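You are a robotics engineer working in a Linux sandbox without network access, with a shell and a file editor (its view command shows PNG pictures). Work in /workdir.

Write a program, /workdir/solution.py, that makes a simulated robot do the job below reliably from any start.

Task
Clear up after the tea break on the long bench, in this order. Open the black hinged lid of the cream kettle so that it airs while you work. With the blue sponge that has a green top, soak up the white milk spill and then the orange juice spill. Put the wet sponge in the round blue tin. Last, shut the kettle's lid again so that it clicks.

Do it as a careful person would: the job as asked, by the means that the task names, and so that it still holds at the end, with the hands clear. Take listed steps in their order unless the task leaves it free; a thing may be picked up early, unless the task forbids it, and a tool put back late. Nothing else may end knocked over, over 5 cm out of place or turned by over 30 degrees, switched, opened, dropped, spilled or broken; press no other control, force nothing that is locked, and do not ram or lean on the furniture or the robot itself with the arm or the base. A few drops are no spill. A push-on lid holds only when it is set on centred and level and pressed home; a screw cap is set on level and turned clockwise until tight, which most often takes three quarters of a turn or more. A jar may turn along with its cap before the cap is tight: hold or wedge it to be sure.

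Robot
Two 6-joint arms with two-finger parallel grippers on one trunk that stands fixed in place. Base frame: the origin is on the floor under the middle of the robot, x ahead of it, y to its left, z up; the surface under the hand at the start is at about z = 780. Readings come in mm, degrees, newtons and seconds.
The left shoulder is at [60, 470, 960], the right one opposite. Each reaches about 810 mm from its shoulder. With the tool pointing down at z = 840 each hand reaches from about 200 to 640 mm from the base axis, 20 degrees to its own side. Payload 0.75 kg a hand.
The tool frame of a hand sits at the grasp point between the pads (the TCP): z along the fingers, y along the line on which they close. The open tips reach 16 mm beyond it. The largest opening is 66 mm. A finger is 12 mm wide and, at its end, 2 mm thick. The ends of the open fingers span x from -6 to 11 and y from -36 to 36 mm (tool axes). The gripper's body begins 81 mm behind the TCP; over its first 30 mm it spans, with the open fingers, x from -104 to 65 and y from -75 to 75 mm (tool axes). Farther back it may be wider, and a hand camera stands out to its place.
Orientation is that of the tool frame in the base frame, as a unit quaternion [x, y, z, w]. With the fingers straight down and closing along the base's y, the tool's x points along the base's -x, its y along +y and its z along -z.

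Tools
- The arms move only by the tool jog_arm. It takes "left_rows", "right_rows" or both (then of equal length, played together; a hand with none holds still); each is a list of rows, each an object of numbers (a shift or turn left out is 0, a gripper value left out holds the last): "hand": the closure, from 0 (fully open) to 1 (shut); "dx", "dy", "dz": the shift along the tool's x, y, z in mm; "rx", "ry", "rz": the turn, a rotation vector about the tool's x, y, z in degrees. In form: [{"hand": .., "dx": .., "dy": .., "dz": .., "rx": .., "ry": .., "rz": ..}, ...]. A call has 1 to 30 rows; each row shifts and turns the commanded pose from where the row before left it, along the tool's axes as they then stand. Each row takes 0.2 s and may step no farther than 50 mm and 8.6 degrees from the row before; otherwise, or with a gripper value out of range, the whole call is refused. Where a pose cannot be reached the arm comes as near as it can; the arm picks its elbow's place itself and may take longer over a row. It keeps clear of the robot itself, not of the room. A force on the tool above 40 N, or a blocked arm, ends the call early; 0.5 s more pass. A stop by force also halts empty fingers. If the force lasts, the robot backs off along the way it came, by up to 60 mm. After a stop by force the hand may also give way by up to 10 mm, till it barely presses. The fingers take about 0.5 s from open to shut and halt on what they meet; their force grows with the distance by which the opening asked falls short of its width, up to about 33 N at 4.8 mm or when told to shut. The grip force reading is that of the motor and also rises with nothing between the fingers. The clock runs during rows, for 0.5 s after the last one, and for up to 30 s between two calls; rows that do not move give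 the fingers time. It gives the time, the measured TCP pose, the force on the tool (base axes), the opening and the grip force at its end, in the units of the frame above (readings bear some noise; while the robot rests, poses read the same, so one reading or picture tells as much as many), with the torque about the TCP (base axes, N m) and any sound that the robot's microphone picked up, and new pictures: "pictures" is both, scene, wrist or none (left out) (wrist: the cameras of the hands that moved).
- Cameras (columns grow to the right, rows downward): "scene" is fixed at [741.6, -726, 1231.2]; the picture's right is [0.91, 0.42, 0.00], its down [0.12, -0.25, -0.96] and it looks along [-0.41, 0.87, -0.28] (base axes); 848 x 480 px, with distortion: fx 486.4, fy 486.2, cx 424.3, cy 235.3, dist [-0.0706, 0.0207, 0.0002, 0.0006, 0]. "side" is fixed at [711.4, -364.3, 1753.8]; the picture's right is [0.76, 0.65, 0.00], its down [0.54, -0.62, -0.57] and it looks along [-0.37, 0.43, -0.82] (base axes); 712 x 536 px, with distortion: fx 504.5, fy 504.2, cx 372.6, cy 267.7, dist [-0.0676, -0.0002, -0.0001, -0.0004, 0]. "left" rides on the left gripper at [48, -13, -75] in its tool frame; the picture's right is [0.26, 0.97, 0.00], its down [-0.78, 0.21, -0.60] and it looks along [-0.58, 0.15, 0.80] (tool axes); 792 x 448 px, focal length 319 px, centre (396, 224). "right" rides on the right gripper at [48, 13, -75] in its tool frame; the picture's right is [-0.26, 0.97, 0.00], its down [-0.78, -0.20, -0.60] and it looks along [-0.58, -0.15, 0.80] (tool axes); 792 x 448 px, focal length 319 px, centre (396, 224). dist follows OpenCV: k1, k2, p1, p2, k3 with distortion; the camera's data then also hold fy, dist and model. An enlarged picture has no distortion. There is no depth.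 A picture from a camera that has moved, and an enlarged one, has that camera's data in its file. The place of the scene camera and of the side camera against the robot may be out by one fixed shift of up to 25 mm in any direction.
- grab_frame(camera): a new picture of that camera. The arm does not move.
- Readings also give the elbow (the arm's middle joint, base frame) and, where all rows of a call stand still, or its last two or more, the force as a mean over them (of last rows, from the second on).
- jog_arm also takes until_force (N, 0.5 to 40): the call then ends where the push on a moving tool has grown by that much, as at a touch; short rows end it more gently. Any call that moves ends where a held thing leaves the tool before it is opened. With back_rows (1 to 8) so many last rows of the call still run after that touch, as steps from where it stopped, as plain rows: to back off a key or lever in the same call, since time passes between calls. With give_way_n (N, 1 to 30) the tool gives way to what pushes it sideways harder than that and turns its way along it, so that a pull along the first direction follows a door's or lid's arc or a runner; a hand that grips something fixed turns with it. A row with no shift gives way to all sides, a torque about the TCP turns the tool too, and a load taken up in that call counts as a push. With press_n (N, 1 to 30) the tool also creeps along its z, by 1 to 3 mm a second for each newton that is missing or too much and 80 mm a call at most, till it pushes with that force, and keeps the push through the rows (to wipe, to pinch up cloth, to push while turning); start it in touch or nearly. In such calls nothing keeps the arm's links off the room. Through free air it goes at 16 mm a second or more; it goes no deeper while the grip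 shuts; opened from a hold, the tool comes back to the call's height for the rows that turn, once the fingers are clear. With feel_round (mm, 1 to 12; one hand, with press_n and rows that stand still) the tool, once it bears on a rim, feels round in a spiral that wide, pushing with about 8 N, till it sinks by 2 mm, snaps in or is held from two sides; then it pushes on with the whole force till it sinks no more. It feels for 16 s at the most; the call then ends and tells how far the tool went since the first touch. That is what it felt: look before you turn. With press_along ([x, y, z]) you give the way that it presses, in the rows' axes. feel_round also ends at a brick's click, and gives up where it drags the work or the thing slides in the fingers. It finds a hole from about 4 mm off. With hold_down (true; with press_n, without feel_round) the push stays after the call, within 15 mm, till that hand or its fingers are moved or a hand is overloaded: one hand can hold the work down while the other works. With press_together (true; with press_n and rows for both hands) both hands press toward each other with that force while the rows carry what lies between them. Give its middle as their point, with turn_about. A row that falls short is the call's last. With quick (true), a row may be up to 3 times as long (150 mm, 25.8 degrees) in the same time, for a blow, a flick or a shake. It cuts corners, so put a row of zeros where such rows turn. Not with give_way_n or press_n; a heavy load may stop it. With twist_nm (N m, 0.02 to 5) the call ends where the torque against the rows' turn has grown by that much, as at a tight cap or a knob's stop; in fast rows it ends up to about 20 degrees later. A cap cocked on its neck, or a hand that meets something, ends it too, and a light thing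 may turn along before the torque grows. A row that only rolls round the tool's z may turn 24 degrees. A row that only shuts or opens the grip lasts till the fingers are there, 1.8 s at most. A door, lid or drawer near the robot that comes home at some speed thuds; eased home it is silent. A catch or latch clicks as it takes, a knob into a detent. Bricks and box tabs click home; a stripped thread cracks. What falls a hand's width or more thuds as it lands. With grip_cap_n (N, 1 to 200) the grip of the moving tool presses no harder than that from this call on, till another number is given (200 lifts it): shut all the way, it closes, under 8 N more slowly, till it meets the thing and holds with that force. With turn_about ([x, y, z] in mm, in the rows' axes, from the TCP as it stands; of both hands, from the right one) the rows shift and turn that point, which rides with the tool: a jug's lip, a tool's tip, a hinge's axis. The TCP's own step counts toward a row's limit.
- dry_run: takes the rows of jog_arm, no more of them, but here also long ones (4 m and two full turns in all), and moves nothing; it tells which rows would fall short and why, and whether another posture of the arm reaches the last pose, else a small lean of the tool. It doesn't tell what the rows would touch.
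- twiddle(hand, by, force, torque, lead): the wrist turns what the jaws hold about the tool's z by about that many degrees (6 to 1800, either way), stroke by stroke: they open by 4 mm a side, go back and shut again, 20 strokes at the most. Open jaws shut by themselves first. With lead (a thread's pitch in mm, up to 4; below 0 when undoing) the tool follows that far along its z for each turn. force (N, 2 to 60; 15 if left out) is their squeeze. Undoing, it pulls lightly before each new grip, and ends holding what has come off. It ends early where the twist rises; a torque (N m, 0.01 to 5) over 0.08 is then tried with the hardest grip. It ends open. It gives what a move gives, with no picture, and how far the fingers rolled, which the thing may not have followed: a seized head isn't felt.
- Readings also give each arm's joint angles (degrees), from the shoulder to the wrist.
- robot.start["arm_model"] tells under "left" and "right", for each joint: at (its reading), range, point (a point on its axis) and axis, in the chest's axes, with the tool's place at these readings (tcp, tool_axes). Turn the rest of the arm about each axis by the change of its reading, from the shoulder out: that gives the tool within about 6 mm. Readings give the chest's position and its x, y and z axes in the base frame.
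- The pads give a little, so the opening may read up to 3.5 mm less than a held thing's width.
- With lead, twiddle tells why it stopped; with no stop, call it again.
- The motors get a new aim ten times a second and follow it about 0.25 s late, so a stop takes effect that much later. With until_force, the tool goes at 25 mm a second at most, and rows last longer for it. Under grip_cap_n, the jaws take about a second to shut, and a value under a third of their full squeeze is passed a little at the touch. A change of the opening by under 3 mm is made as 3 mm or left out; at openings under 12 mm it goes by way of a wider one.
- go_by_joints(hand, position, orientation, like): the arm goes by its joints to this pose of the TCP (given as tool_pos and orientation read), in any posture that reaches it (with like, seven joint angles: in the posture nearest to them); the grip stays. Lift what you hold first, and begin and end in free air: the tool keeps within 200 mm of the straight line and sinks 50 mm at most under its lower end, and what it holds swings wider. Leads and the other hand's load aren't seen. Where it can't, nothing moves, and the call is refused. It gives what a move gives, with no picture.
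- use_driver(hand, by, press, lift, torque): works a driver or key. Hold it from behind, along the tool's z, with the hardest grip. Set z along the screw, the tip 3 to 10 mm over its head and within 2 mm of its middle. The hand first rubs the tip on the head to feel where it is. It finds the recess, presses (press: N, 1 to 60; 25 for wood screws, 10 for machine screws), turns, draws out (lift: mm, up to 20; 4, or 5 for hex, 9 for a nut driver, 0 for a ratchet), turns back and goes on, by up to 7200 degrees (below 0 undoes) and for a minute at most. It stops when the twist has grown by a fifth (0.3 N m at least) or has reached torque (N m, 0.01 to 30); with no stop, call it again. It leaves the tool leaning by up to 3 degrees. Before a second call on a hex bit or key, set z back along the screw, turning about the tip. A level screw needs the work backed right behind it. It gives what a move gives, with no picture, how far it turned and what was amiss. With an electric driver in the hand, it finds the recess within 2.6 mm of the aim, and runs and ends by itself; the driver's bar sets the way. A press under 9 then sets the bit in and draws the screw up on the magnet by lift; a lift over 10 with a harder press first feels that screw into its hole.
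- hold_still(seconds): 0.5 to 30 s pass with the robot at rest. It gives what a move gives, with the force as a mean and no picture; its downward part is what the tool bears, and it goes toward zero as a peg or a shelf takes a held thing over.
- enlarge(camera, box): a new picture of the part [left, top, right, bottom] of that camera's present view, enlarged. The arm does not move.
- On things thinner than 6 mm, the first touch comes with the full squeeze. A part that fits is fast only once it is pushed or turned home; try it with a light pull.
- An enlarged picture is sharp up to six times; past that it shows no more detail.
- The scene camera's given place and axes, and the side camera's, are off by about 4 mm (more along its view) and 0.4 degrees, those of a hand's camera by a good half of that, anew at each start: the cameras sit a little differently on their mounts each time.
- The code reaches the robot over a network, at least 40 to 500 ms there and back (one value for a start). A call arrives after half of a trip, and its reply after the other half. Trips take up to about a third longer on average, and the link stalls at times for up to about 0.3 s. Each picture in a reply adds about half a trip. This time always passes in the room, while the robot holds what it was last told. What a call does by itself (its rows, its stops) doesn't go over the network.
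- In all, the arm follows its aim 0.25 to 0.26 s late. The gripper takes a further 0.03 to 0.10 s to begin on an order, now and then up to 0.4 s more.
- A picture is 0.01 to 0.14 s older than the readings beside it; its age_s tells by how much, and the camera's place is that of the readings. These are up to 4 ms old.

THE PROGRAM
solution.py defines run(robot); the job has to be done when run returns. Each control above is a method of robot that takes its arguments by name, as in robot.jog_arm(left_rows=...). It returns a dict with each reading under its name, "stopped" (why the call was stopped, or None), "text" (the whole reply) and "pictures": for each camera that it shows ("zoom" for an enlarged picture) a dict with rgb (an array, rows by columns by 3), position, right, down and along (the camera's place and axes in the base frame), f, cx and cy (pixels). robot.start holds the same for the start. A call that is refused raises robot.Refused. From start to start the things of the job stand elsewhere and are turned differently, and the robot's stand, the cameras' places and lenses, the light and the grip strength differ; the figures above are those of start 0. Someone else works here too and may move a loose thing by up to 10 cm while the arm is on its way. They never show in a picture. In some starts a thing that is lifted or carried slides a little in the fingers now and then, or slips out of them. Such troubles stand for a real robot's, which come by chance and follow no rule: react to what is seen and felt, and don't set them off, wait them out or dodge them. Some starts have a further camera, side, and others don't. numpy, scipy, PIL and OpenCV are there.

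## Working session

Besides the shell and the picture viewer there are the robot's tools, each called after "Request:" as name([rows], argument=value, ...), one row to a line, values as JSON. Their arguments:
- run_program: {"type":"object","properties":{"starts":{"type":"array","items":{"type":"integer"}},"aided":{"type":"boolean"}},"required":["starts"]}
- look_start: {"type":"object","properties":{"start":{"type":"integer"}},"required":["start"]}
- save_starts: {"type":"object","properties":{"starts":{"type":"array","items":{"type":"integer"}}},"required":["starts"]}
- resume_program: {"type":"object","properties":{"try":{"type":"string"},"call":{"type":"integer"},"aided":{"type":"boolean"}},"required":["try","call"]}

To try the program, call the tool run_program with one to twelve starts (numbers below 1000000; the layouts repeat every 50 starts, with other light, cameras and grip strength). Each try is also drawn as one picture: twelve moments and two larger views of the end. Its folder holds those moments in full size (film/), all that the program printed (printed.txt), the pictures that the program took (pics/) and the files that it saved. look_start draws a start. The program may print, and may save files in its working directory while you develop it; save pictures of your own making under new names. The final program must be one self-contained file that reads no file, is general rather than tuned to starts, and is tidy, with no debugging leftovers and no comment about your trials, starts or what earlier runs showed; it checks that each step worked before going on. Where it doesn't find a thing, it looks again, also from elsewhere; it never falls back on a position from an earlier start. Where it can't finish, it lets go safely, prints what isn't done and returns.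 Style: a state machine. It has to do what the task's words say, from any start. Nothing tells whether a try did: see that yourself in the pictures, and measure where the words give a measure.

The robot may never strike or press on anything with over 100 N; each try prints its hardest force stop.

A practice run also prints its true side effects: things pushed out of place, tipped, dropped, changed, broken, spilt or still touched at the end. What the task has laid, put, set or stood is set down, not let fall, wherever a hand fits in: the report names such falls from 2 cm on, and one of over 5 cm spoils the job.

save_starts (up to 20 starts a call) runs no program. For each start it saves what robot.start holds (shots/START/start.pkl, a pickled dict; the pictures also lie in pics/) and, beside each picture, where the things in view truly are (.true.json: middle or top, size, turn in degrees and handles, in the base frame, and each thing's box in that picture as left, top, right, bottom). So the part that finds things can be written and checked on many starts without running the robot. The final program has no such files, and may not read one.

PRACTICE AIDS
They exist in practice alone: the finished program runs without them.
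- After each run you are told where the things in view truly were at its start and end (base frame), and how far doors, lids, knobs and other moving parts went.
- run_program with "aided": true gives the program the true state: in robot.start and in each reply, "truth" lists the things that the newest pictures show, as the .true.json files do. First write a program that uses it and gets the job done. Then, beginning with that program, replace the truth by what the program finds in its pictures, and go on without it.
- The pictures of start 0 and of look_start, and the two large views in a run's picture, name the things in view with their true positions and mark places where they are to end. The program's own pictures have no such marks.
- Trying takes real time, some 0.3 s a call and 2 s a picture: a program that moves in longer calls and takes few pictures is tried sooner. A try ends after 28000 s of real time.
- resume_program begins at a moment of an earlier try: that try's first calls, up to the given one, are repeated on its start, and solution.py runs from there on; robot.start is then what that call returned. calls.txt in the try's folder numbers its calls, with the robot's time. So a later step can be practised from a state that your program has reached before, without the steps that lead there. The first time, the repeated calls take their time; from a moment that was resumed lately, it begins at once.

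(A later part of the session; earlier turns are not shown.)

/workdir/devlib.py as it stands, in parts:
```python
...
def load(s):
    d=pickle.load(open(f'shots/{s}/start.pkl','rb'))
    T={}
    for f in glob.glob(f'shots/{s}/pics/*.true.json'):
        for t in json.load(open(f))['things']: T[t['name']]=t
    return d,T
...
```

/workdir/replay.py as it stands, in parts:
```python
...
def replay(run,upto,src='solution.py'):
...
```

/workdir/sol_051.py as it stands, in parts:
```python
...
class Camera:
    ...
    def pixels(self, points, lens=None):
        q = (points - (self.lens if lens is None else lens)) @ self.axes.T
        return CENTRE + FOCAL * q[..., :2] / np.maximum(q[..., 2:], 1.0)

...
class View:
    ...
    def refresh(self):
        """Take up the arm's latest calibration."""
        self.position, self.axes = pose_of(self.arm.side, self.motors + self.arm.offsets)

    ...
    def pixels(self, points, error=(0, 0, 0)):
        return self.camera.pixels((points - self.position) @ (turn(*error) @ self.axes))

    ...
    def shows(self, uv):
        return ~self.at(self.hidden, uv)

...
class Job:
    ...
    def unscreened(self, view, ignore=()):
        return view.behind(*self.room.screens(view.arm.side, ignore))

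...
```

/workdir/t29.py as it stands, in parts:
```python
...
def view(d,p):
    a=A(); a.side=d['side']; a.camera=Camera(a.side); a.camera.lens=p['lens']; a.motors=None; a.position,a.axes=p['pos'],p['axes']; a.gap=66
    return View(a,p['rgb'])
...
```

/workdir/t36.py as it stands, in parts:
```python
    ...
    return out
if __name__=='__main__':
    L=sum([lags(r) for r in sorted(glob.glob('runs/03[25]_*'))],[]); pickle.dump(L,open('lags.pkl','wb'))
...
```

```bash
cd /workdir; sed -n 360,700p src/m_job.py
```

```text
        sightings = []
        for seen, name in product(self.bench_views, ("milk", "juice")):
            seen.refresh()
            for points, whole in spills_in(seen, name):
                sight = seen.eye() - points.mean(0)
                if whole:
                    sightings.append((sight @ sight / sight[2], name, points))
                elif seen is self.bench_views[-1]:
                    self.glimpses.append((name, points.mean(0)))
        # Of several sightings, the nearest and steepest one counts.
        self.spills.update((name, points) for _, name, points in sorted(sightings, key=lambda entry: -entry[0]))

    def see_cabinet(self, points, extras):
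        """Look at these points from the bench's front, and note the cabinet's corner if that shows it."""
        view = self.look_at(self.arms["left"], points, extras=extras, ignore=("cabinet",), farthest=260)
        self.take_stock(view)
        corner = cabinet_corner(self.unscreened(view))
        self.note("corner", None if corner is None else (corner - self.room.kettle[:3]).round())
        if corner is not None:
            self.corner, self.room.cabinet = (view, view.pixels(corner)), corner

    def unseen(self, spot, radius):
        return not any(view.shows(view.pixels(spot + ring(radius, 0, 12))).all() for view in self.bench_views)

    def survey(self):
        def missing():
            found = {**self.spills, "tin": self.room.tin, "sponge": self.sponge}
            return [name for name in ("milk", "juice", "tin", "sponge") if found.get(name) is None]

        for y in (270, 130, 410, 0):
            if self.corner is None:
                self.see_cabinet([470, y, BENCH] + ring(140, 0, 10), self.room.kettle[:3] + rings([(75, 0), (60, 200)], 4))
        spots = [spot + RANDOM.uniform(-25, 25, 3) * [1, 1, 0] for spot in SEARCH_SPOTS
                 if np.linalg.norm(spot - self.room.kettle[:3]) > 150]
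        while missing() and spots:
            self.glimpses = [glimpse for glimpse in self.glimpses if glimpse[0] in missing()]
            spot = self.glimpses.pop(0)[1] if self.glimpses else spots.pop(0)
            if self.unseen(spot, 85):
                extras = np.array([other for other in spots if self.unseen(other, 60)] + [spot])
                self.take_stock(self.look_at(self.nearer_arm(spot), spot + ring(90, 0, 10), extras=extras))
            if len(self.bench_views) > 18:
                break
        if missing():
            self.bench_views.clear()
            raise Trouble("not found: " + ", ".join(missing()))
        if self.corner is not None:
            self.see_cabinet(self.room.cabinet + ring(70, 0, 10), self.sponge.origin + ring(70, 0, 8))
        for arm in self.arms.values():
            if not self.calibration.has_seen(arm, "tin"):
                self.attempt(self.see_tin, arm)
        self.room.front = min(points[:, 0].mean() for points in self.spills.values()) - 60
        self.surveyed = True
        return self.choose_step

    def see_tin(self, arm):
        views = self.views_round(self.room.tin, [(Tin.RADIUS, 0), (Tin.RADIUS, Tin.HEIGHT)], 5, ("tin",), arm)
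        if not any(map(self.tin_in, views)):
            raise Trouble("the tin is nowhere in sight")

    def find_sponge(self):
        for view in self.views_round(self.room.sponge, [(100, 0), (100, Tin.HEIGHT)], 9, ("tin",)):
            tin = self.todo[0] == "tin" and view.shows(view.pixels(self.room.tin + Tin.HEIGHT * UP)) and self.tin_in(view)
            if tin and Tin.holds_sponge(tin):
                self.room.sponge = None
                return self.done("tin")
            if self.sponge_in(view, ANY_WAY_UP):
                return self.choose_step
        raise Trouble("the sponge is nowhere in sight")

    # ------------------------------------------------------------ the work with the sponge

    def chore_ease(self, grasp, chore):
        return (grasp.tin_plan(self.room) if chore == "tin" else grasp.wipe_plan(self.room, self.spills[chore]))[0]

    def ranked_grasps(self, shape):
        """Grasps with their worth: the chores that each can do in a row, and how easily."""
        ranked = []
        for side, tilt in product(SIDES, Grasp.TILTS):
            grasp, worth, least = Grasp(side, shape, tilt), -np.inf, MARGIN
            for count, chore in enumerate(self.todo[:-1]):
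                least = min(least, self.chore_ease(grasp, chore))
                if least < USABLE:
                    worth = max(worth, least)
                    break
                worth = max(worth, 40 + 16 * count + least)
            ranked.append((worth - abs(tilt) / 12, grasp))
        ranked.sort(key=lambda entry: -entry[0])
        return [(worth - 45 * self.worth_changing(worth + 1, ranked[0][0]), grasp) for worth, grasp in ranked]

    def worth_changing(self, ease, best):
        """Whether a grasp with this ease is so poor that the sponge should be set down and taken up in the best one."""
        return ease < min(USABLE - 3, best - 4 - self.visits[self.hand_over])

    def holding(self):
        """Whether a hand has the sponge; if it has lost it, that is noted."""
        if self.grasp is not None:
            arm = self.arms[self.grasp.side]
            arm.grip(0, 2)
            if arm.gap < 10:
                self.forget_grasp(arm)
        return self.grasp is not None

    def forget_grasp(self, arm):
        self.room.sponge = np.r_[(arm.position + arm.axes @ self.grasp.middle)[:2], BENCH]
        self.grasp, arm.load = None, ()

    def release(self, arm, shape, rise=None):
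        """Let go and come up, straight or by so much of the joints' `rise` per millimetre. A sponge that hangs on
        a fingertip keeps its place in the picture meanwhile; shutting and opening the fingers strips it off."""
        position, axes = pose_of(arm.side, arm.intended)

        def outline_from(up):
            if rise is None:
                arm.follow([joints_for(arm.side, position + up * UP, axes)], 10)
            else:
                arm.hoist(position[2] + up, rise)
            return shape.mask(arm.look())

        for _ in range(5):
            arm.grip(OPENING, 2)
            self.note("opened", self.truth("sponge"))
            outline = outline_from(10)
            for up in (28, 48):
                before, outline = outline, outline_from(up)
                self.note("risen", (before & outline).sum() / ((before | outline).sum() + 1.0), outline.sum(), self.truth("sponge"))
                if (before & outline).sum() > 0.9 * (before | outline).sum() + 500:
                    break
            else:
                return
            outline_from(13)
            arm.grip(0, grip_cap_n=200)
        raise Trouble("the sponge clings to the fingers")

    def plan_pick(self):
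        """The best grasp, with the heading to take the sponge at, the finger that goes down first, and the ease of that."""
        options = []
        for (worth, grasp), flip, finger in product(self.ranked_grasps(self.sponge.shape), (0, 180), (-1, 1)):
            heading = self.sponge.heading + flip
            ease = grasp.pick_ease(self.room, self.sponge.origin[None], np.array([heading]), finger)[0]
            pushed_inward = finger * np.sin(np.radians(heading))
            options.append((worth + ease - 20 * max(USABLE - ease, 0) + 3 * pushed_inward, grasp, heading, finger, ease))
        return max(options, key=lambda option: option[0])[1:]

    def pick_sponge(self):
        grasp, heading, finger, ease = self.plan_pick()
        self.note("pick", grasp.side, grasp.tilt, heading, finger, ease)
        if ease < 3:
            return self.drag_sponge
        place, self.sponge = self.sponge.origin, None
        arm, poses, spin = self.arms[grasp.side], grasp.approach(finger), turn(z=heading)
        self.make_way(arm, joints_for(arm.side, *grasp.tool(place, heading)))
        self.travel_to(arm, place + spin @ poses[0][0], spin @ poses[0][1])
        arm.grip(OPENING)
        fit = self.sponge_in(arm.look(), ANY_WAY_UP)
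        if fit is None:
            raise Trouble("the sponge is not where it was")
        fit.state[3] = heading + wrapped(fit.heading - heading, 180)
        self.note("sponge", fit.state[:6], fit.match, fit.count, self.truth("sponge"))
        if (fit.shape is not grasp.shape or np.linalg.norm(fit.origin - place) > 25 or abs(fit.heading - heading) > 15
                or grasp.pick_ease(self.room, fit.origin[None], fit.state[3:4], finger)[0] < min(ease, USABLE) - 5):
            return self.choose_step
        self.sponge, self.engaged = None, arm
        for _ in range(3):
            arm.settle(*fit.reading(*poses[1]), 1.5)
            fit = best_fit(arm.look(), grasp.shape, scattered(fit.state, 20))
            self.note("sponge", fit.state[:6], fit.match, fit.count, self.truth("sponge"))
            miss = np.linalg.norm(fit.reading(*poses[1])[0] - arm.position)
            if fit.match < 0.5 or miss > 25:
                raise Trouble("the sponge is not where it was")
            if miss < 4:
                break
        self.calibration.moved("sponge")
        arm.through([fit.reading(*pose) for pose in poses[2:]], 7, touching=True)
        self.note("down", arm.position - fit.reading(*poses[-1])[0])
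        if arm.position[2] > fit.reading(*poses[-1])[0][2] + 3:
            arm.settle(*fit.reading(*poses[-1]), 3.0, 7)
            self.note("down", arm.position - fit.reading(*poses[-1])[0])
        arm.grip(0, 2, grip_cap_n=6)
        self.note("gripped", arm.gap, (self.truth("sponge") - arm.position) @ arm.axes - grasp.middle if REC[0].T else "")
        arm.back_off(0, 30)
        arm.grip(0, 4)
        self.note("lifted", arm.gap)
        if not grasp.holds(arm.gap):
            arm.back_off(0, Grasp.FALL - 30)
            self.release(arm, grasp.shape)
            self.engaged = None
            raise Trouble("the sponge does not sit right in the fingers")
        self.grasp, arm.load, self.room.sponge, self.engaged = grasp, grasp.load, None, None
        return self.choose_step

    def pick_worth(self, shape, places, headings):
        """How well the sponge could be taken up for the next chores, if it lay in each of these ways."""
        worths = []
        for (worth, grasp), flip in product(self.ranked_grasps(shape)[:8], (0, 180)):
            ease = np.min([grasp.pick_ease(self.room, places, headings + flip, finger) for finger in (-1, 1)], 0)
            worths.append(worth + ease - 100 * (ease < USABLE))
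        return np.max(worths, 0)

    def drag_sponge(self):
        """Where the fingers have no room round the sponge, they press on its top and draw it onto open bench."""
        fit, self.sponge = self.sponge, None
        gap, top = fit.shape.size[1] / 2, fit.shape.size[2]
        shifts = rings([(45, 0), (80, 0)], 12)
        places = fit.origin + shifts
        worths = (self.pick_worth(fit.shape, places, np.full(len(places), fit.heading))
                  - self.room.carrying_cost(places) / 20 - np.linalg.norm(shifts, axis=1) / 10)
        options = []
        for side, swing, pitch in product(SIDES, range(0, 360, 90), (0, 20, -20, 35)):
            axes = tool_axes(fit.heading + swing, pitch)
            way = fit.origin + (top - 10) * UP - axes @ FINGERTIP + np.array([0 * shifts + 70 * UP, 0 * shifts, shifts])
            ease = self.room.ease(side, joints_for(side, way, axes), gap).min(0)
            merit = worths + ease - 20 * np.maximum(USABLE - ease, 0)
            best = merit.argmax()
            options.append((merit[best], ease[best], self.arms[side], way[:, best], axes))
        _, ease, arm, (above, pressed, drawn), axes = max(options, key=lambda option: option[0])
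        self.note("drag", arm.side, ease, drawn - pressed, axes[:, 2], self.truth("sponge"))
        if ease < 0:
            raise Trouble("neither hand gets at the sponge")
        self.travel_to(arm, above, axes)
        seen = self.sponge_in(arm.look(), ANY_WAY_UP)
        if seen is None or np.linalg.norm(seen.origin - fit.origin) > 25:
            raise Trouble("the sponge is not where it was")
        self.calibration.moved("sponge")
        self.sponge, self.engaged = None, arm
        arm.grip(gap)
        shift = seen.origin - fit.origin
        arm.through([(position + shift, axes) for position in (pressed, drawn)], 8, touching=True)
        self.note("dragged", arm.position - drawn - shift, self.truth("sponge"))
        arm.back_off(0, 70)
        self.room.sponge, self.engaged = seen.origin + drawn - pressed, None
        return self.find_sponge

    def hand_over(self):
        """Put the sponge down on bare bench where it can be taken up in the best way for the next chore."""
        grasp, arm = self.grasp, self.arms[self.grasp.side]
        spills = np.array([points.mean(0) for points in self.spills.values()])
        x, y, headings = (a.ravel() for a in np.meshgrid(np.arange(-30, 121, 30), np.arange(-30, 301, 30), np.arange(0, 360, 20)))
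        places = spills.min(0) + np.c_[x, y, 0 * x]
        eases = np.minimum(*(grasp.hold_ease(self.room, places + up * UP, headings) for up in (10, 70)))
        for chore in set(self.todo) & set(self.spills):
            eases[np.linalg.norm(places - self.spills[chore].mean(0), axis=1) < 135] = 0
        usable = eases > USABLE
        if not usable.any():
            raise Trouble("there is no place to set the sponge down")
        places, headings, eases = places[usable], headings[usable], eases[usable]
        merit = eases + self.pick_worth(grasp.shape, places, headings) - np.linalg.norm(places - arm.position, axis=1) / 100
        best = merit.argmax()
        position, axes = grasp.tool(places[best] + Grasp.FALL * UP, headings[best])
        self.note("over", places[best], headings[best])
        self.travel_to(arm, position + 20 * UP, axes)
        self.engaged = arm
        arm.settle(position, axes, 2.0, 8)
        self.note("low", self.truth("sponge"))
        self.forget_grasp(arm)
        self.release(arm, grasp.shape)
        self.engaged = None
        return self.choose_step

    def wipe(self):
        name, grasp, arm = self.todo[0], self.grasp, self.arms[self.grasp.side]
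        _, places, heading = grasp.wipe_plan(self.room, self.spills[name])
        positions, axes = grasp.tool(places, heading)
        self.note("wipe", name, self.spills[name].mean(0), heading, _)
        self.make_way(arm, joints_for(arm.side, positions, axes))
        self.travel_to(arm, positions[0] + 25 * UP, axes)
        self.engaged = arm
        self.visits[name] += 1
        squash = 10 if self.visits[name] == 1 else 15
        arm.through([(position - squash * UP, axes) for position in (*positions, *positions[-2::-1])], 8, touching=True)
        self.note("wiped", arm.gap, arm.position[2] - positions[0][2], self.truth("sponge"))
        arm.through([(positions[0] + 35 * UP, axes)])
        self.engaged = None
        self.draw_aside(arm, self.spills[name].mean(0), heading)
        view = self.unscreened(self.look_at(self.room.other(arm.side), self.spills[name].mean(0) + ring(75, 0, 12)))
        left = liquid_left(view, name, self.spills[name])
        missed = [points for points, whole in spills_in(view, name) if whole]
        self.note("residue", len(left), len(missed), arm.gap, self.held())
        if len(left) <= 5 and not missed:
            return self.done(name)
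        self.spills[name] = np.vstack([left, missed[0] if missed else self.spills[name]])
        return self.choose_step

    def draw_aside(self, arm, place, heading):
        """Take the sponge off this place, so that the other hand can look at it."""
        places = np.tile(place + rings([(150, 35), (200, 35), (160, 90)], 18), (3, 1))
        joints = joints_for(arm.side, *self.grasp.tool(places, heading + np.repeat([0, -25, 25], len(places) // 3)))
        ease = self.room.ease(arm.side, joints, arm.gap, arm.load)
        merit = (ease - 50 * np.maximum(USABLE - ease, 0) - self.room.carrying_cost(places) / 20
                 - np.linalg.norm(places - SHOULDERS[arm.side], axis=1) / 10 - np.linalg.norm(joints - arm.joints, axis=1) / 5)
        self.travel(arm, joints[merit.argmax()])

    def put_away(self):
        grasp, arm, planned = self.grasp, self.arms[self.grasp.side], self.room.tin
        ease, joints, rise = grasp.tin_plan(self.room)
        self.note("tin", self.room.tin, self.truth("biscuit tin"), ease, joints)
        if ease < 0:
            raise Trouble("neither hand gets into the tin")
        above = Tin.HEIGHT + 26
        self.travel(arm, joints + above * rise)
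        self.see_tin(self.room.other(arm.side))
        ease, joints, rise = grasp.tin_plan(self.room, afresh=False)
        if ease < 0 or np.linalg.norm(self.room.tin - planned) > 15:
            return self.choose_step
        position, axes = pose_of(arm.side, joints + above * rise)
        arm.settle(position, axes, 3.0)
        self.engaged = arm
        for up in (25, 8, 0):
            arm.follow([joints + up * rise], 10)
        if arm.position[2] > pose_of(arm.side, joints)[0][2] + 2:
            arm.follow([joints], 10)
        self.note("low", ease, self.room.tin, "miss", arm.position - pose_of(arm.side, joints)[0], "aim", arm.position + arm.axes @ self.grasp.middle - self.room.tin, self.truth("sponge") - self.truth("biscuit tin") + 42 * UP if REC[0].T else "")
        if (arm.position + arm.axes @ grasp.middle)[2] - grasp.shape.size[2] / 2 > BENCH + Tin.FLOOR + Grasp.LONGEST_FALL:
            arm.hoist(position[2], rise, 14)
            self.engaged = None
            raise Trouble("the hand does not get down into the tin")
        self.forget_grasp(arm)
        self.release(arm, grasp.shape, rise)
        arm.hoist(position[2], rise, 14)
        self.note("drawn off", self.truth("sponge"), self.truth("biscuit tin"))
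        self.engaged = None
        return self.find_sponge


def run(robot):
    Job(robot).run()
```

```bash
cd /workdir; cat src/c_view.py src/d_fit.py; cat replay.py mk.sh t76.py
```

```text
# ---------------------------------------------------------------- hand cameras

PICTURE = (448, 792)
FOCAL = 319.4
CENTRE = np.array([395.5, 223.5])
LENS = np.array([47.75, 12.7, -75.3])
LENS_AXES = np.array([[-0.256, 0.9666, 0.0], [-0.7756, -0.2054, -0.5969], [-0.577, -0.1528, 0.8023]])
# Sharp edges of the open fingers, as the right camera sees them (tool frame).
FINGER_EDGES = np.array([
    [[8.54, -33.35, 16], [11.27, -41.48, 2]], [[8.13, -32.49, 16], [-0.76, -32.69, 16]],
    [[-2.13, -33.18, 16], [-8.41, -34.39, -6]], [[9.10, 34.57, 16], [13.39, 42.23, -4]],
    [[8.77, 33.52, 16], [-0.50, 33.32, 16]], [[-1.87, 33.57, 16], [-5.45, 34.15, -10]]])
# Convex parts of one finger; y counts from its pad.
FINGER_PARTS = [np.array([[x, y, z] for xs, ys, z in part for x in xs for y in ys]) for part in (
    [((-1.4, 9.1), (0, 1.5), 16), ((-13, 22), (0, 28), -46), ((-13, 22), (0, 33), -58)],
    [((15, 22), (3, 28), -41), ((15, 28), (3, 30), -46), ((15, 31), (3, 32), -52), ((15, 28), (0, 36), -66)])]


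class Camera:
    """A hand camera, in its tool's frame."""

    def __init__(self, side):
        self.mirror = np.array([1.0, 1.0 if side == "right" else -1.0, 1.0])
        self.axes = LENS_AXES * self.mirror * np.array([[self.mirror[1]], [1], [1]])
        self.lens = LENS * self.mirror
        self.evidence = [0.0] * len(FINGER_EDGES)
        self.pictures = 0

    def pixels(self, points, lens=None):
        q = (points - (self.lens if lens is None else lens)) @ self.axes.T
        return CENTRE + FOCAL * q[..., :2] / np.maximum(q[..., 2:], 1.0)

    def rays(self, uv):
        uv = np.asarray(uv, float)
        return np.concatenate([(uv - CENTRE) / FOCAL, np.ones(uv.shape[:-1] + (1,))], -1) @ self.axes

    def calibrate(self, rgb):
        """Find where the lens sits on its mount from the edges of the open fingers."""
        tone = np.log(rgb.astype(np.float32) + 12)
        gx, gy = (gaussian_filter(tone, (1, 1, 0), order=o) for o in ((0, 1, 0), (1, 0, 0)))
        edges = FINGER_EDGES * self.mirror
        for i, (a, b) in enumerate(edges):
            along = unit(self.pixels(b) - self.pixels(a))
            self.evidence[i] = self.evidence[i] + np.sqrt(np.linalg.norm(gy * along[0] - gx * along[1], axis=-1))
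        lens = LENS * self.mirror
        for span, step, order in ((8, 0.8, 1), (1, 0.125, 3)):
            steps = np.arange(-span, span + 0.01, step)
            tries = lens + np.stack(np.meshgrid(steps, steps, steps), -1).reshape(-1, 3)
            score = 0
            for evidence, (a, b) in zip(self.evidence, edges):
                uv = self.pixels(np.linspace(a, b, 14), tries[:, None])
                score = score + map_coordinates(evidence, [uv[..., 1], uv[..., 0]], order=order).mean(1)
            lens = tries[np.argmax(score)]
        self.lens = lens
        self.pictures += 1

    def fingers(self, shape, gap):
        mask = np.zeros(shape[:2], np.uint8)
        for part in FINGER_PARTS:
            for side in (1, -1):
                uv = self.pixels((part + [0, gap / 2, 0]) * [1, side, 1])
                cv2.fillConvexPoly(mask, cv2.convexHull(np.int32(np.round(uv))), 1)
        return cv2.dilate(mask, np.ones((11, 11), np.uint8)) > 0


class View:
    """One picture with the hand's pose for it. A fit may find the hand tilted further, by `error` about its TCP."""

    def __init__(self, arm, rgb):
        self.arm, self.camera, self.motors = arm, arm.camera, arm.motors
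        self.position, self.axes = arm.position, arm.axes
        self.rgb = gaussian_filter(rgb.astype(np.float32), (0.8, 0.8, 0))
        self.tone = np.log(self.rgb + 12)
        self.hidden = self.camera.fingers(rgb.shape, arm.gap)
        self.hidden[:3] = self.hidden[-3:] = self.hidden[:, :3] = self.hidden[:, -3:] = True
        red, green, blue = np.moveaxis(self.rgb, -1, 0)
        self.grey = self.rgb.mean(2)
        self.gloom = np.percentile(self.grey[~self.hidden], 35)
        self.bright = self.grey > 2.0 * self.gloom
        self.green = (green > 1.25 * red) & (green > 1.15 * blue) & (2 * green - red - blue > 24)
        self.blue = (blue > 1.9 * red + 8) & (blue > 1.3 * green)
        self.foam = self.blue | self.bright & (blue > 1.42 * red) & (blue > 1.15 * green)
        self.orange = (red > 1.2 * green) & (red > 1.5 * blue + 10) & (green < 2.7 * blue)

    def refresh(self):
        """Take up the arm's latest calibration."""
        self.position, self.axes = pose_of(self.arm.side, self.motors + self.arm.offsets)

    def behind(self, centres, radii):
        """This view less what these balls hide."""
        self.refresh()
        view, mask = copy(self), self.hidden.astype(np.uint8)
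        depths = (centres - self.eye()) @ self.axes @ self.camera.axes[2]
        for uv, depth, radius in zip(self.pixels(centres), depths, radii):
            stretch = np.hypot(1, np.linalg.norm(uv - CENTRE) / FOCAL)
            if depth > radius and stretch < 2.5:
                cv2.circle(mask, np.int32(uv), int(FOCAL * stretch * radius / depth) + 2, 1, -1)
        view.hidden = mask > 0
        return view

    def eye(self, error=(0, 0, 0)):
        return self.position + turn(*error) @ self.axes @ self.camera.lens

    def pixels(self, points, error=(0, 0, 0)):
        return self.camera.pixels((points - self.position) @ (turn(*error) @ self.axes))

    def on_level(self, uv, z):
        """Where the rays of these pixels meet the height z."""
        rays, eye = self.camera.rays(uv) @ self.axes.T, self.eye()
        return eye + rays * (z - eye[2]) / np.minimum(rays[..., 2:], -0.05)

    def at(self, image, uv):
        """Nearest pixels of an image; what lies outside the picture reads as its border."""
        height, width = self.hidden.shape
        return image[np.clip(uv[..., 1] + 0.5, 0, height - 1).astype(int),
                     np.clip(uv[..., 0] + 0.5, 0, width - 1).astype(int)]

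    def shows(self, uv):
        return ~self.at(self.hidden, uv)

    def likeness(self, places, patches, error=(0, 0, 0)):
        """How well each place meets the patches: (points, mask), with the points' x axis toward the camera."""
        facing = hinge(2, bearing((self.eye(error) - places).T))
        score = 1.0
        for points, mask in patches:
            uv = self.pixels(placed(points, places, facing), error)
            shown = self.shows(uv)
            score = score * (self.at(mask, uv) & shown).sum(1) / (shown.sum(1) + 3)
        return score


# ---------------------------------------------------------------- fitting known shapes to edges

BLUE_EDGE, GREEN_EDGE, SPONGE_EDGE = unit(np.array([[-1.0, 0.0, 1.0], [-0.5, 1.0, -0.5], [-1.0, 0.6, 0.4]]))


class Fit:
    """A shape's place as one view shows it: x, y, z of its foot, heading, the view's tilt (2), a joint angle."""

    def __init__(self, view, shape, state):
        self.view, self.shape, self.state = view, shape, np.array(state, float)
        self.match, self.count, self.information = 0.0, 0, None

    origin = property(lambda self: self.state[:3])
    heading = property(lambda self: self.state[3])
    error = property(lambda self: np.array([self.state[4], self.state[5], 0.0]))
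    angle = property(lambda self: self.state[6])

    def world(self, points):
        return points @ turn(z=self.heading).T + self.origin

    def pixels(self, points):
        return self.view.pixels(self.world(points), self.error)

    def eye(self):
        return (self.view.eye(self.error) - self.origin) @ turn(z=self.heading)

    def reading(self, position, axes):
        """What the arm will read when the tool stands at this pose in the shape's frame."""
        return self.world(position), turn(*-self.error) @ turn(z=self.heading) @ axes

    def fingertip(self):
        tip = self.view.position + turn(*self.error) @ self.view.axes @ FINGERTIP
        return (tip - self.origin) @ turn(z=self.heading)

    def outline(self, points, spacing=5.0):
        """Points along the silhouette of a convex cloud, with their outward normals in the picture."""
        uv = self.pixels(points)
        corners = cv2.convexHull(uv.astype(np.float32), returnPoints=False)[:, 0]
        corners = np.r_[corners, corners[0]]
        travel = np.r_[0, np.cumsum(np.linalg.norm(np.diff(uv[corners], axis=0), axis=1))]
        marks = np.linspace(0, travel[-1], int(np.clip(travel[-1] / spacing, 16, 200)), endpoint=False)
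        index = np.minimum(np.searchsorted(travel, marks, side="right"), len(corners) - 1)
        a, b = corners[index - 1], corners[index]
        share = (marks - travel[index - 1]) / (travel[index] - travel[index - 1] + 1e-9)
        normals = unit((uv[b] - uv[a])[:, ::-1] * [1, -1])
        return points[a] + share[:, None] * (points[b] - points[a]), normals

    def curve(self, points, outward):
        """Normals in the picture of a closed curve, on the side of the given offsets."""
        uv = self.pixels(points)
        normals = unit((np.roll(uv, -1, 0) - np.roll(uv, 1, 0))[:, ::-1] * [1, -1])
        return normals * np.sign(((self.pixels(points + outward) - uv) * normals).sum(1))[:, None]

    def edges(self, reach):
        """The shape's edges in view, each with the offset and strength of the picture's edge next to it."""
        points, normals, polarity, moving = self.shape.edges(self)
        uv = self.pixels(self.shape.posed(points, moving, self.angle))
        keep = self.view.shows(uv)
        keep[0] = True
        points, normals, polarity, moving, uv = (a[keep] for a in (points, normals, polarity, moving, uv))
        offsets = np.arange(-reach - 1, reach + 1.01, 0.5)
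        probes = uv[:, None] + offsets[:, None] * normals[:, None]
        sideways = 1.5 * normals[:, None, ::-1] * [1, -1]
        tone = sum(cv2.remap(self.view.tone, (probes + k * sideways).astype(np.float32), None, cv2.INTER_LINEAR,
                             borderMode=cv2.BORDER_REPLICATE) for k in (-1, 0, 1)) / 3
        drop = (tone[:, :-4] - tone[:, 4:]) / 2
        signed = (drop * polarity[:, None]).sum(-1) + self.shape.SHEEN * np.abs(drop.mean(-1))
        strength = np.where(polarity.any(1)[:, None], signed, np.linalg.norm(drop, axis=-1))
        strength = np.maximum(strength, 0) * self.view.shows(probes[:, 2:-2])
        offsets = offsets[2:-2]
        peak = (strength >= np.roll(strength, 1, 1)) & (strength >= np.roll(strength, -1, 1))
        peak[:, [0, -1]] = False
        merit = peak * strength / (strength + 0.12) * np.exp(-(offsets / reach) ** 2)
        best, rows = np.clip(merit.argmax(1), 1, len(offsets) - 2), np.arange(len(uv))
        before, top, after = (strength[rows, best + k] for k in (-1, 0, 1))
        found = offsets[best] + 0.25 * np.clip((after - before) / np.maximum(2 * top - before - after, 1e-6), -1, 1)
        weight = np.clip((top * (merit.max(1) > 0) - 0.025) / 0.06, 0, 1)
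        return points, moving, normals, uv + found[:, None] * normals, found, weight

    def refine(self, reaches=(24, 18, 12, 8, 5, 3, 3), angle_spread=0.01):
        prior = np.array([*self.state[:2], BENCH, self.heading, 0, 0, self.angle])
        spread = np.array([100, 100, 6, 100, 4, 4, angle_spread])
        for reach in reaches:
            points, moving, normals, targets, _, weight = self.edges(reach)
            if weight.sum() < 15:
                return self
            scale = 0.3 + reach / 5

            def misses(state):
                uv = Fit(self.view, self.shape, state).pixels(self.shape.posed(points, moving, state[6]))
                return ((uv - targets) * normals).sum(1) / scale

            for _ in range(3):
                miss = misses(self.state)
                slopes = np.stack([(misses(self.state + 0.01 * step) - miss) / 0.01 for step in np.eye(7)], 1)
                trust = 0.4 * weight / (1 + miss ** 2) ** 1.5
                self.information = slopes.T @ (slopes * trust[:, None]) + np.diag(spread ** -2.0)
                self.state -= np.linalg.solve(self.information, slopes.T @ (trust * miss) + (self.state - prior) / spread ** 2)
        return self.rate()

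    def rate(self, reach=3, width=1.3):
        *_, found, weight = self.edges(reach)
        self.count = len(found)
        self.match = (weight * np.exp(-(found / width) ** 2 / 2)).sum() / (len(found) + 10)
        return self


def joined(parts):
    """Edge lists (points, normals, polarity, moving) as one."""
    return (np.vstack([p[0] for p in parts]), np.vstack([p[1] for p in parts]),
            np.vstack([np.tile(p[2], (len(p[0]), 1)) for p in parts]),
            np.concatenate([np.full(len(p[0]), p[3]) for p in parts]))


def best_fit(view, shape, states, angle_spread=0.01):
    """The best of the fits that begin at these states."""
    fits = [Fit(view, shape, state).refine((28, 18, 11, 7, 4)) for state in states]
    return max(fits, key=lambda fit: fit.match).refine((8, 5, 3, 3), angle_spread)


def scattered(state, count, scale=1.0):
    """A state and others near it."""
    noise = RANDOM.normal(size=(count, 7)) * [4, 4, 3, 3, 2.5, 2.5, 0] * scale
    noise[0] = 0
    return np.asarray(state, float) + noise


class Calibration:
    """Estimates by how much each joint stands off its reading, from all sightings of things that stood still."""
    OFFSET_SPREAD = np.array([1.0, 1.0, 1.2, 2.5, 2.5, 2.5])
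    FIT_SPREAD = np.array([2.0, 2.0, 1.5, 1.3, 0.6, 0.6])

    def __init__(self, arms):
        self.arms = arms
        self.sightings, self.places, self.latest = [], [], {}

    def moved(self, name):
        self.latest.pop(name, None)

    def has_seen(self, arm, name):
        return (self.latest.get(name), SIDES.index(arm.side)) in [sighting[:2] for sighting in self.sightings]

    @staticmethod
    def restated(state, pose, new_pose):
        """A fit's state, had the hand stood at the new pose."""
        fitted = turn(*state[4:6]) @ pose[1]
        yaw = turn_vector(new_pose[1] @ fitted.T)[2]
        spin = turn(z=yaw)
        return np.r_[new_pose[0] + spin @ (state[:3] - pose[0]), state[3] + yaw,
                     turn_vector(spin @ fitted @ new_pose[1].T)[:2]]

    def add(self, name, fit):
        """Take in a fit, then restate it and its view with the better offsets.
        Where no likely offsets reconcile it with the thing's earlier sightings, the thing has been moved."""
        view = fit.view
        spread = 9 * np.linalg.inv(fit.information)[:6, :6] + np.diag(self.FIT_SPREAD ** 2)
        sighting = (SIDES.index(view.arm.side), view.motors, (view.position, view.axes), fit.state.copy(),
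                    fit.shape.PERIOD, np.linalg.inv(np.linalg.cholesky(spread)))
        index = len(self.places)
        solution = self.solved((index, *sighting), [fit.state[[0, 1, 3]]])
        if name in self.latest:
            unmoved = self.solved((self.latest[name], *sighting), [])
            if globals().get("REC"): REC[0].job.note("cal", name, view.arm.side[0], unmoved.cost - solution.cost, fit.origin[:2] - self.places[self.latest[name]][:2])
            if unmoved.cost < solution.cost + 8:
                index, solution = self.latest[name], unmoved
        self.latest[name] = index
        self.sightings.append((index, *sighting))
        self.places = list(solution.x[12:].reshape(-1, 3))
        for side, offsets in zip(SIDES, solution.x[:12].reshape(2, 6)):
            self.arms[side].offsets = offsets
        pose = view.position, view.axes
        view.refresh()
        fit.state[:6] = self.restated(fit.state, pose, (view.position, view.axes))

    def standing(self):
        """Place and heading of each thing that has been seen since it last moved."""
        return {name: np.insert(self.places[index], 2, BENCH) for name, index in self.latest.items()}

    def solved(self, sighting, new_places):
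        def misses(values):
            offsets, places = values[:12].reshape(2, 6), values[12:].reshape(-1, 3)
            rows = [(offsets / self.OFFSET_SPREAD).ravel()]
            for index, arm, motors, pose, state, period, weights in (*self.sightings, sighting):
                x, y, heading = places[index]
                miss = self.restated(state, pose, pose_of(SIDES[arm], motors + offsets[arm])) - [x, y, BENCH, heading, 0, 0]
                miss[3] = wrapped(miss[3], period)
                rows.append(weights @ miss)
            return np.concatenate(rows)

        start = np.concatenate([self.arms[side].offsets for side in SIDES] + self.places + new_places)
        return least_squares(misses, start, loss="soft_l1", f_scale=1.5, max_nfev=8)
"exact replay of a recorded run with the same program up to a call; returns the namespace and the job"
import pickle, os, tempfile, sys
class End(BaseException): pass
def replay(run,upto,src='solution.py'):
    log=pickle.load(open(f'/workdir/runs/{run}/log.pkl','rb'))
    class R:
        Refused=type('Refused',(Exception,),{})
        start=log[0][2]; i=0
        def jog_arm(s,**k):
            if s.i>=upto or s.i+1>=len(log): raise End
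            s.i+=1
            assert set(k)==set(log[s.i][1]),(s.i,list(k),list(log[s.i][1]))
            return log[s.i][2]
        go_by_joints=jog_arm
    ns={}; exec(compile(open('/workdir/'+src).read(),src,'exec'),ns); os.chdir(tempfile.mkdtemp())
    r=ns['REC'][0]=ns['Rec'](R()); r.job=ns['Job'](r)
    try: r.job.run()
    except End: pass
    os.chdir('/workdir'); return ns,r.job,log
#!/bin/bash
cd /workdir; ./build.sh
if [ -n "$1" ]; then cat src/*.py dev/rec.py dev/$1.py > solution.py
else cat src/*.py | grep -v '^ *self\.note(' | grep -v 'globals().get("REC")' > solution.py; fi
python -m py_compile solution.py
import sys,glob,cv2,numpy as np
ims=[]
for d in sorted(glob.glob(f'runs/{sys.argv[1]}_*')):
    fs=sorted(f for f in glob.glob(d+'/film/*') if f.endswith(('png','jpg')))
    pair=[]
    for f in (fs[0],fs[11]):
        im=cv2.imread(f); h,w=im.shape[:2]; im=im[int(h*.42):,int(w*.2):int(w*.85)]
        pair.append(cv2.resize((255*(im/255)**.75).astype(np.uint8),(400,200)))
    im=np.hstack(pair); cv2.putText(im,d.split('start')[1],(6,22),0,.8,(0,0,255),2); ims.append(im)
if len(ims)%2: ims.append(ims[0]*0)
cv2.imwrite('v/spills.png',np.vstack([np.hstack(ims[k:k+2]) for k in range(0,len(ims),2)]))
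```

```bash
cd /workdir; cat runs/051_start46/printed.txt | head -60; cat runs/051_start46/notes.txt | cut -c1-220 | head -90; ls runs/051_start46 runs/051_start46/pics | head -100
```

```text
All done.
[0] 0s stance (-90, 8) 
[4] 14s cal kettle r 0.23 [-1.4 1.2] 
[6] 17s cal kettle r 0.34 [-1.3 -1.5] 
[8] 21s tip [43.3 0.5 185.9] 
[11] 31s levered 6 9.40 
[14] 34s drawn [56.2 2.5 209 ] 2.19 0.80 
[20] 49s cal kettle r 0.06 [-0.8 0.3] 
[22] 56s knob 23.20 2.40 
[24] 58s trial 0.85 0.62 
[25] 62s swung 
[30] 75s tinfit [635.5 -41.6 780 -40.4 2 -1.3] 0.51 27 
[30] 75s stock l {milk: [8, 206], juice: [113, 363]} T None S [93 495] C None 
[30] 75s corner [109 528 0] 
[33] 83s cal kettle r 0.54 [2.3 0.7] 
[33] 83s tinfit [597.6 -19.9 781.7 53.4 0.3 0.9] 0.86 115 
[33] 83s stock r {milk: [5, 204], juice: [111, 361]} T [235 175] S [92 494] C [107 525] 
[34] 87s tinfit [619.6 -43.1 780 17.1 0.7 -0.1] 0.47 23 
[34] 87s cal sponge l 0.01 [4.3 13.5] 
[34] 87s stock l {milk: [4, 206], juice: [109, 362]} T [235 175] S [90 495] C [105 526] 
[34] 87s corner [107 528 0] 
[36] 94s tinfit [611.5 -20.2 780 22 2.2 -1.3] 0.88 142 
[36] 94s cal tin l 0.29 [10.7 2.1] 
[36] 94s pick left -35 180.49 1 12.29 
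[39] 106s cal sponge l 0.28 [1 7.3] 
[39] 106s sponge [449.9 298.6 781 179 0.3 -1.2] 0.89 175  
[43] 112s sponge [450.3 300.9 780.4 179.2 3.7 -0 ] 0.75 245  
[44] 119s down [-0.7 -3.1 0.5] 
[45] 121s gripped 51.80  
[47] 124s lifted 45.80 
[48] 125s wipe milk [369.8 8.3 780 ] 83.87 36.67 
[52] 148s wiped 46.40 -1.40  
[56] 159s residue 6 0 45.80  
[57] 160s wipe milk [369.3 8.5 780 ] 83.84 36.67 
[60] 179s wiped 46.40 -4.60  
[63] 186s residue 0 0 46.00  
[64] 188s wipe juice [475.4 164.5 780 ] -156.33 37.00 
[68] 210s wiped 46.40 -0.98  
[72] 220s residue 0 0 46.00  
[73] 221s tin [606.1 -26.8 780 ] 14.23 [-40.7 64.3 36.7 -9.3 35.9 -165.9] 
[77] 242s tinfit [613.5 -32.2 782.4 16.8 -0.2 -2.1] 0.82 137 
[77] 242s cal tin r 0.22 [7.4 -5.3] 
[83] 252s low 14.34 [605.1 -27.5 780 ] miss [-0.8 0.5 -2 ] aim [0.9 -2.9 45.5]  
[84] 254s opened  
[88] 259s risen 0.77 29853  
[90] 261s risen 0.77 24302  
[92] 265s drawn off  
[94] 275s tinfit [596.9 -32.6 775.9 14.8 -0.2 0.4] 0.87 138 
[94] 275s cal tin r 1.27 [-8.2 -5.1] 
[96] 281s cal kettle r 0.83 [6.4 1.6] 
[99] 293s cal kettle r 0.18 [-1 -0.6] 
[101] 300s cal kettle r 0.18 [-1.2 -0.7] 
[104] 309s knob 23.20 81.48 
[105] 312s lowered 
[112] 325s cal kettle r 0.02 [-0.6 -1.1] 
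[117] 333s pressed 12 
runs/051_start46:
calls.txt
film
film.png
fits.txt
log.pkl
notes.txt
pics
printed.txt
solution.py

runs/051_start46/pics:
000_left.json
000_left.png
000_right.json
000_right.png
000_scene.json
000_scene.png
000_side.json
000_side.png
006_right.json
006_right.png
008_right.json
008_right.png
011_right.json
011_right.png
019_right.json
019_right.png
024_right.json
024_right.png
027_right.json
027_right.png
032_right.json
032_right.png
037_right.json
037_right.png
040_left.json
040_left.png
044_right.json
044_right.png
045_left.json
045_left.png
049_left.json
049_left.png
053_left.json
053_left.png
058_left.json
058_left.png
076_right.json
076_right.png
085_right.json
085_right.png
096_right.json
096_right.png
102_right.json
102_right.png
112_left.json
112_left.png
115_left.json
115_left.png
117_left.json
117_left.png
122_right.json
122_right.png
124_right.json
124_right.png
128_right.json
128_right.png
130_right.json
130_right.png
139_right.json
139_right.png
142_right.json
142_right.png
```

```bash
cd /workdir; grep -E "stock|wipe |residue|corner" runs/051_start96/notes.txt | cut -c1-200; ls runs/050_start46; cat runs/050_start46/printed.txt; tail -30 runs/050_start46/calls.txt; cat dev/rec.py dev/d2.py
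```

```text
[30] 71s stock l {milk: [5, 233], juice: [107, 386]} T [246 185] S [92 504] C None 
[30] 71s corner [102 547 0] 
[31] 75s stock l {milk: [6, 237], juice: [108, 389]} T [248 188] S [92 507] C [103 551] 
[31] 75s corner [102 552 0] 
[60] 169s wipe milk [371.5 40.1 780 ] 15.92 37.83 
[66] 197s residue 0 0 50.20  
[67] 198s wipe juice [473.4 192.1 780 ] -33.91 39.00 
[74] 225s residue 0 0 50.20  
calls.txt
film
film.png
pics
printed.txt
solution.py
All done.
100 268.2 s jog_arm
101 271.6 s jog_arm
102 272.5 s jog_arm
103 277.0 s jog_arm
104 277.9 s jog_arm
105 285.7 s jog_arm
106 286.6 s jog_arm
107 287.6 s jog_arm
108 291.2 s jog_arm
109 292.2 s jog_arm
110 293.1 s jog_arm
111 294.1 s jog_arm
112 298.3 s jog_arm
113 299.7 s jog_arm
114 303.0 s jog_arm
115 306.6 s jog_arm
116 307.7 s jog_arm
117 309.4 s jog_arm
118 312.3 s jog_arm
119 313.2 s jog_arm
120 315.8 s jog_arm
121 316.7 s jog_arm
122 320.1 s jog_arm
123 321.6 s jog_arm
124 322.6 s jog_arm
125 323.5 s jog_arm
126 324.4 s jog_arm
127 326.3 s jog_arm
128 327.3 s jog_arm
129 330.6 s jog_arm


# ================================================================ development only
import pickle, time, traceback
np.set_printoptions(precision=1, suppress=True, linewidth=200)
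class Rec:
    def __init__(s, robot):
        s.r=robot; s.start=robot.start; s.Refused=robot.Refused; s.log=[('start',{},robot.start)]; s.T={}; s.clock=0; s.take(robot.start)
    def take(s,o):
        tr=o.get('truth')
        if isinstance(tr,dict): tr=tr.get('things',tr)
        s.T.update({t['name']:t for t in tr or []}); s.clock=o.get('clock',s.clock)
    def __getattr__(s,name):
        def f(**k):
            o=getattr(s.r,name)(**k); s.log.append((name,k,o)); s.take(o); return o
        return f
    def save(s): pickle.dump(s.log,open('log.pkl','wb'))
REC=[None]; FITS=[]
def short(*a): return ' '.join(f'{x:.2f}' if isinstance(x,float) else str(x) for x in a).replace('. ',' ').replace('.]',']').replace('  ',' ').replace('[ ','[')
def _note(self,*a):
    r=REC[0]; T=r.T; ex=''
    if 'kettle lid' in T and 'kettle' in T:
        if 'k0' not in r.__dict__: r.k0=np.array(T['kettle']['centre'])
        ex=short('| lid',T['kettle lid']['now'],np.array(T['kettle']['centre'])-r.k0,round(T['kettle']['yaw']+90))
    if ex==r.__dict__.get('ex'): ex=''
    else: r.ex=ex
    open('notes.txt','a').write(f'[{len(r.log)-1}] {r.clock:.0f}s '+short(*a)+' '+ex+'\n')
Job.note=_note
_ki=Job.kettle_in
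def _kettle_in(self,view,angles,**k):
    f=_ki(self,view,angles,**k); FITS.append((len(REC[0].log)-1,None if f is None else (f.state.copy(),f.match,f.count)))
    open('fits.txt','a').write(short(len(REC[0].log)-1,*(['none'] if f is None else [f.state,f.match,f.count,'tip',f.fingertip()]))+'\n')
    return f
Job.kettle_in=_kettle_in

Job.truth=lambda self,n: np.array(REC[0].T[n]['centre']) if n in REC[0].T else ''
_ts=Job.take_stock
def _take_stock(self,view):
    _ts(self,view); K=self.room.kettle[:2]; f=lambda p: None if p is None else (p[:2]-K).round().astype(int)
    self.note('stock',view.arm.side[0],{k:f(v.mean(0)) for k,v in self.spills.items()},'T',f(self.room.tin),'S',f(self.room.sponge),'C',f(self.room.cabinet))
Job.take_stock=_take_stock
_sh=short
def short(*a): return _sh(*a).replace('array(','').replace('])',']').replace("'",'').replace('  ',' ')
def _held(self):
    if 'sponge' not in REC[0].T: return ''
    a=self.arms[self.grasp.side]; return (self.truth('sponge')-a.position)@a.axes-self.grasp.middle
Job.held=_held
def run(robot):
    r=REC[0]=Rec(robot); r.job=Job(r)
    try: r.job.run()
    finally: r.save()
```

Request:
save_starts(starts=[40,41,42,43,44,45,46,47,48,49,96])

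```text
shots/40: start.pkl, pics/000_scene.true.json, pics/000_right.true.json, pics/000_left.true.json, pics/000_side.true.json
shots/41: start.pkl, pics/000_scene.true.json, pics/000_right.true.json, pics/000_left.true.json, pics/000_side.true.json
shots/42: start.pkl, pics/000_scene.true.json, pics/000_right.true.json, pics/000_left.true.json, pics/000_side.true.json
shots/43: start.pkl, pics/000_scene.true.json, pics/000_right.true.json, pics/000_left.true.json, pics/000_side.true.json
shots/44: start.pkl, pics/000_scene.true.json, pics/000_right.true.json, pics/000_left.true.json, pics/000_side.true.json
shots/45: start.pkl, pics/000_scene.true.json, pics/000_right.true.json, pics/000_left.true.json, pics/000_side.true.json
shots/46: start.pkl, pics/000_scene.true.json, pics/000_right.true.json, pics/000_left.true.json, pics/000_side.true.json
shots/47: start.pkl, pics/000_scene.true.json, pics/000_right.true.json, pics/000_left.true.json, pics/000_side.true.json
shots/48: start.pkl, pics/000_scene.true.json, pics/000_right.true.json, pics/000_left.true.json, pics/000_side.true.json
shots/49: start.pkl, pics/000_scene.true.json, pics/000_right.true.json, pics/000_left.true.json, pics/000_side.true.json
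shots/96: start.pkl, pics/000_scene.true.json, pics/000_right.true.json, pics/000_left.true.json, pics/000_side.true.json
```

```bash
cd /workdir; python - <<'E'
import json,glob
for s in (46,96):
    T={}
    for f in glob.glob(f'shots/{s}/pics/*.true.json'):
        d=json.load(open(f)); d=d.get('things',d) if isinstance(d,dict) else d
        for t in d: T[t['name']]=t
    print(s)
    for n,t in T.items(): print('  ',n,t.get('centre'),t.get('size'),t.get('yaw'))
E
cat runs/051_start46/fits.txt | head -14;  cat runs/051_start96/fits.txt | head -14
```

```text
46
   kettle lid [380.0, -204.0, 979.0] None None
   sponge [455.0, 298.0, 796.0] None None
   biscuit tin [618.0, -27.0, 822.0] [196.0, 196.0, 85.0] -110.0
   kettle [380.0, -232.0, 878.0] [219.0, 156.0, 196.0] -90.0
   kettle switch [283.0, -256.0, 802.0] None None
   yellow pot [400.0, -390.0, 830.0] [76.0, 74.0, 100.0] 180.0
96
   kettle lid [380.0, -204.0, 979.0] None None
   sponge [455.0, 298.0, 796.0] None None
   biscuit tin [618.0, -27.0, 822.0] [196.0, 196.0, 85.0] -110.0
   kettle [380.0, -232.0, 878.0] [219.0, 156.0, 196.0] -90.0
   kettle switch [283.0, -256.0, 802.0] None None
   yellow pot [400.0, -390.0, 830.0] [76.0, 74.0, 100.0] 180.0
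0 [364.8 -189.6 779.7 90 -0.1 0.3 -1 ] 0.81 203 tip [63 117.8 362.8]
4 [362.8 -188.4 779.3 92.4 0.3 0.7 -0.1] 0.78 181 tip [69.3 5.1 253.2]
6 [361.2 -190 779.6 92.7 -0  0.5 -1.1] 0.77 198 tip [55.8 3.8 214.5]
18 [365.7 -192.3 779.8 92.4 -0 -0.6 2.1] 0.87 205 tip [1.3 1.6 284.6]
20 [364.4 -191.7 779.5 92.6 -0.1 -0.2 2.4] 0.88 225 tip [8.6 -1.5 247.1]
28 [364.8 -197.6 780.7 90.8 0.1 0.2 81.5] 0.82 236 tip [-102.7 -2 286.5]
33 [368.2 -196.6 772.6 92.9 -0.1 -0.1 81 ] 0.68 173 tip [-51.2 -8.6 398.9]
96 [374.8 -198.4 764.7 90.9 -0.7 -1 82.5] 0.74 231 tip [-0.5 40.8 437.2]
99 [367.7 -199.6 781.1 90.5 0.3 0 81.9] 0.83 252 tip [-124.5 -0.5 295.2]
101 [366.9 -200.2 781 90.7 0.1 0.1 81.5] 0.81 288 tip [-90 1.1 282.7]
109 [368.8 -195.1 780.3 91.7 -0.9 0  1.5] 0.89 204 tip [10.7 0.3 275.6]
112 [368.4 -195.4 780.3 91.6 -1.1 0.1 1.3] 0.88 218 tip [13.9 -1.8 251.6]
0 [362.5 -189 779.7 89.7 -0.1 0.3 -0 ] 0.85 198 tip [65.1 115.3 362.9]
4 [362.6 -187.7 780 92.2 0  0.3 -0.3] 0.80 190 tip [70.9 6 251.4]
6 [360.9 -189.5 779.2 92.5 0.1 0.5 -0.9] 0.81 204 tip [55.9 3.5 216.1]
18 [365.9 -191.1 779.9 92.3 0 -0.7 2.3] 0.85 207 tip [1.9 2.8 284.3]
20 [364.8 -190.7 779.5 92.9 0 -0.3 2.5] 0.87 225 tip [8.9 -0.2 246.8]
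28 [365.5 -197.1 780.4 90.6 0  0.2 81.4] 0.81 237 tip [-102.1 -1.6 286.8]
105 [367.2 -196.1 770.3 90.9 -0.5 0.3 85.5] 0.69 231 tip [-41.1 -12 400.9]
108 [365.7 -199.2 780.6 90.3 -0 -0.2 81.4] 0.85 262 tip [-125.4 0.1 298.9]
110 [364.6 -199.4 780.3 90.6 -0 -0.1 81.2] 0.82 290 tip [-90.2 0.7 283.2]
117 [366.7 -195.6 780.1 91.2 -0.9 -0.2 1.4] 0.89 207 tip [12.4 0.2 274.5]
119 [365.9 -194.9 779.4 91.3 -0.6 0.1 2.5] 0.87 220 tip [14.7 -1.4 251.7]
```

```bash
cd /workdir; cat > t77.py <<'E'
import sys,cv2,numpy as np
from replay import replay
def topview(ns,view,c,half=130,step=1.0):
    x,y=np.meshgrid(np.arange(-half,half,step),np.arange(-half,half,step))
    P=np.stack([c[0]-y,c[1]-x,0*x+780],-1)
    uv=view.pixels(P).astype(np.float32)
    im=cv2.remap(view.rgb,uv[...,0],uv[...,1],cv2.INTER_LINEAR)
    im[~view.shows(uv)]*=0.4
    return (255*(np.clip(im,0,255)/255)**.75).astype(np.uint8)[...,::-1].copy()
def draw(im,pts,c,col,half=130,step=1.0):
    q=np.c_[(c[1]-pts[:,1]+half)/step,(c[0]-pts[:,0]+half)/step].astype(np.int32)
    cv2.polylines(im,[cv2.convexHull(q)],True,col,1)
if __name__=='__main__':
    rows=[]
    for run,upto in (('051_start46',56),('051_start96',66)):
        ns,job,log=replay(run,upto,'sol_051.py')
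        c=np.array([375,20.])
        row=[]
        views=job.bench_views[:3]+[job.unscreened(ns['View'](job.arms['right'],log[upto][2]['pictures']['right']['rgb']))] if 'right' in log[upto][2]['pictures'] else job.bench_views[:3]
        for v in views:
            v.refresh(); im=topview(ns,v,c); draw(im,job.spills['milk'],c,(0,0,255)); cv2.putText(im,v.arm.side,(4,14),0,.5,(0,255,255),1); row.append(im)
        while len(row)<4: row.append(row[0]*0)
        rows.append(np.hstack(row)); print(run,{s:a.offsets.round(1) for s,a in job.arms.items()})
    cv2.imwrite('v/a.png',cv2.resize(np.vstack(rows),None,fx=1.4,fy=1.4))
E
python t77.py 2>&1 | tail
```

```text
051_start46 {'left': array([-0.7,  0.2,  0.2,  1.3,  0.8,  1.2]), 'right': array([-0.5,  0.3, -0. ,  3. ,  3.2, -0.7])}
051_start96 {'left': array([-0.4,  0.1,  0.1,  1.5,  1.1,  1.4]), 'right': array([-0.3,  0.3,  0.2,  3. ,  3.2, -0.8])}
```

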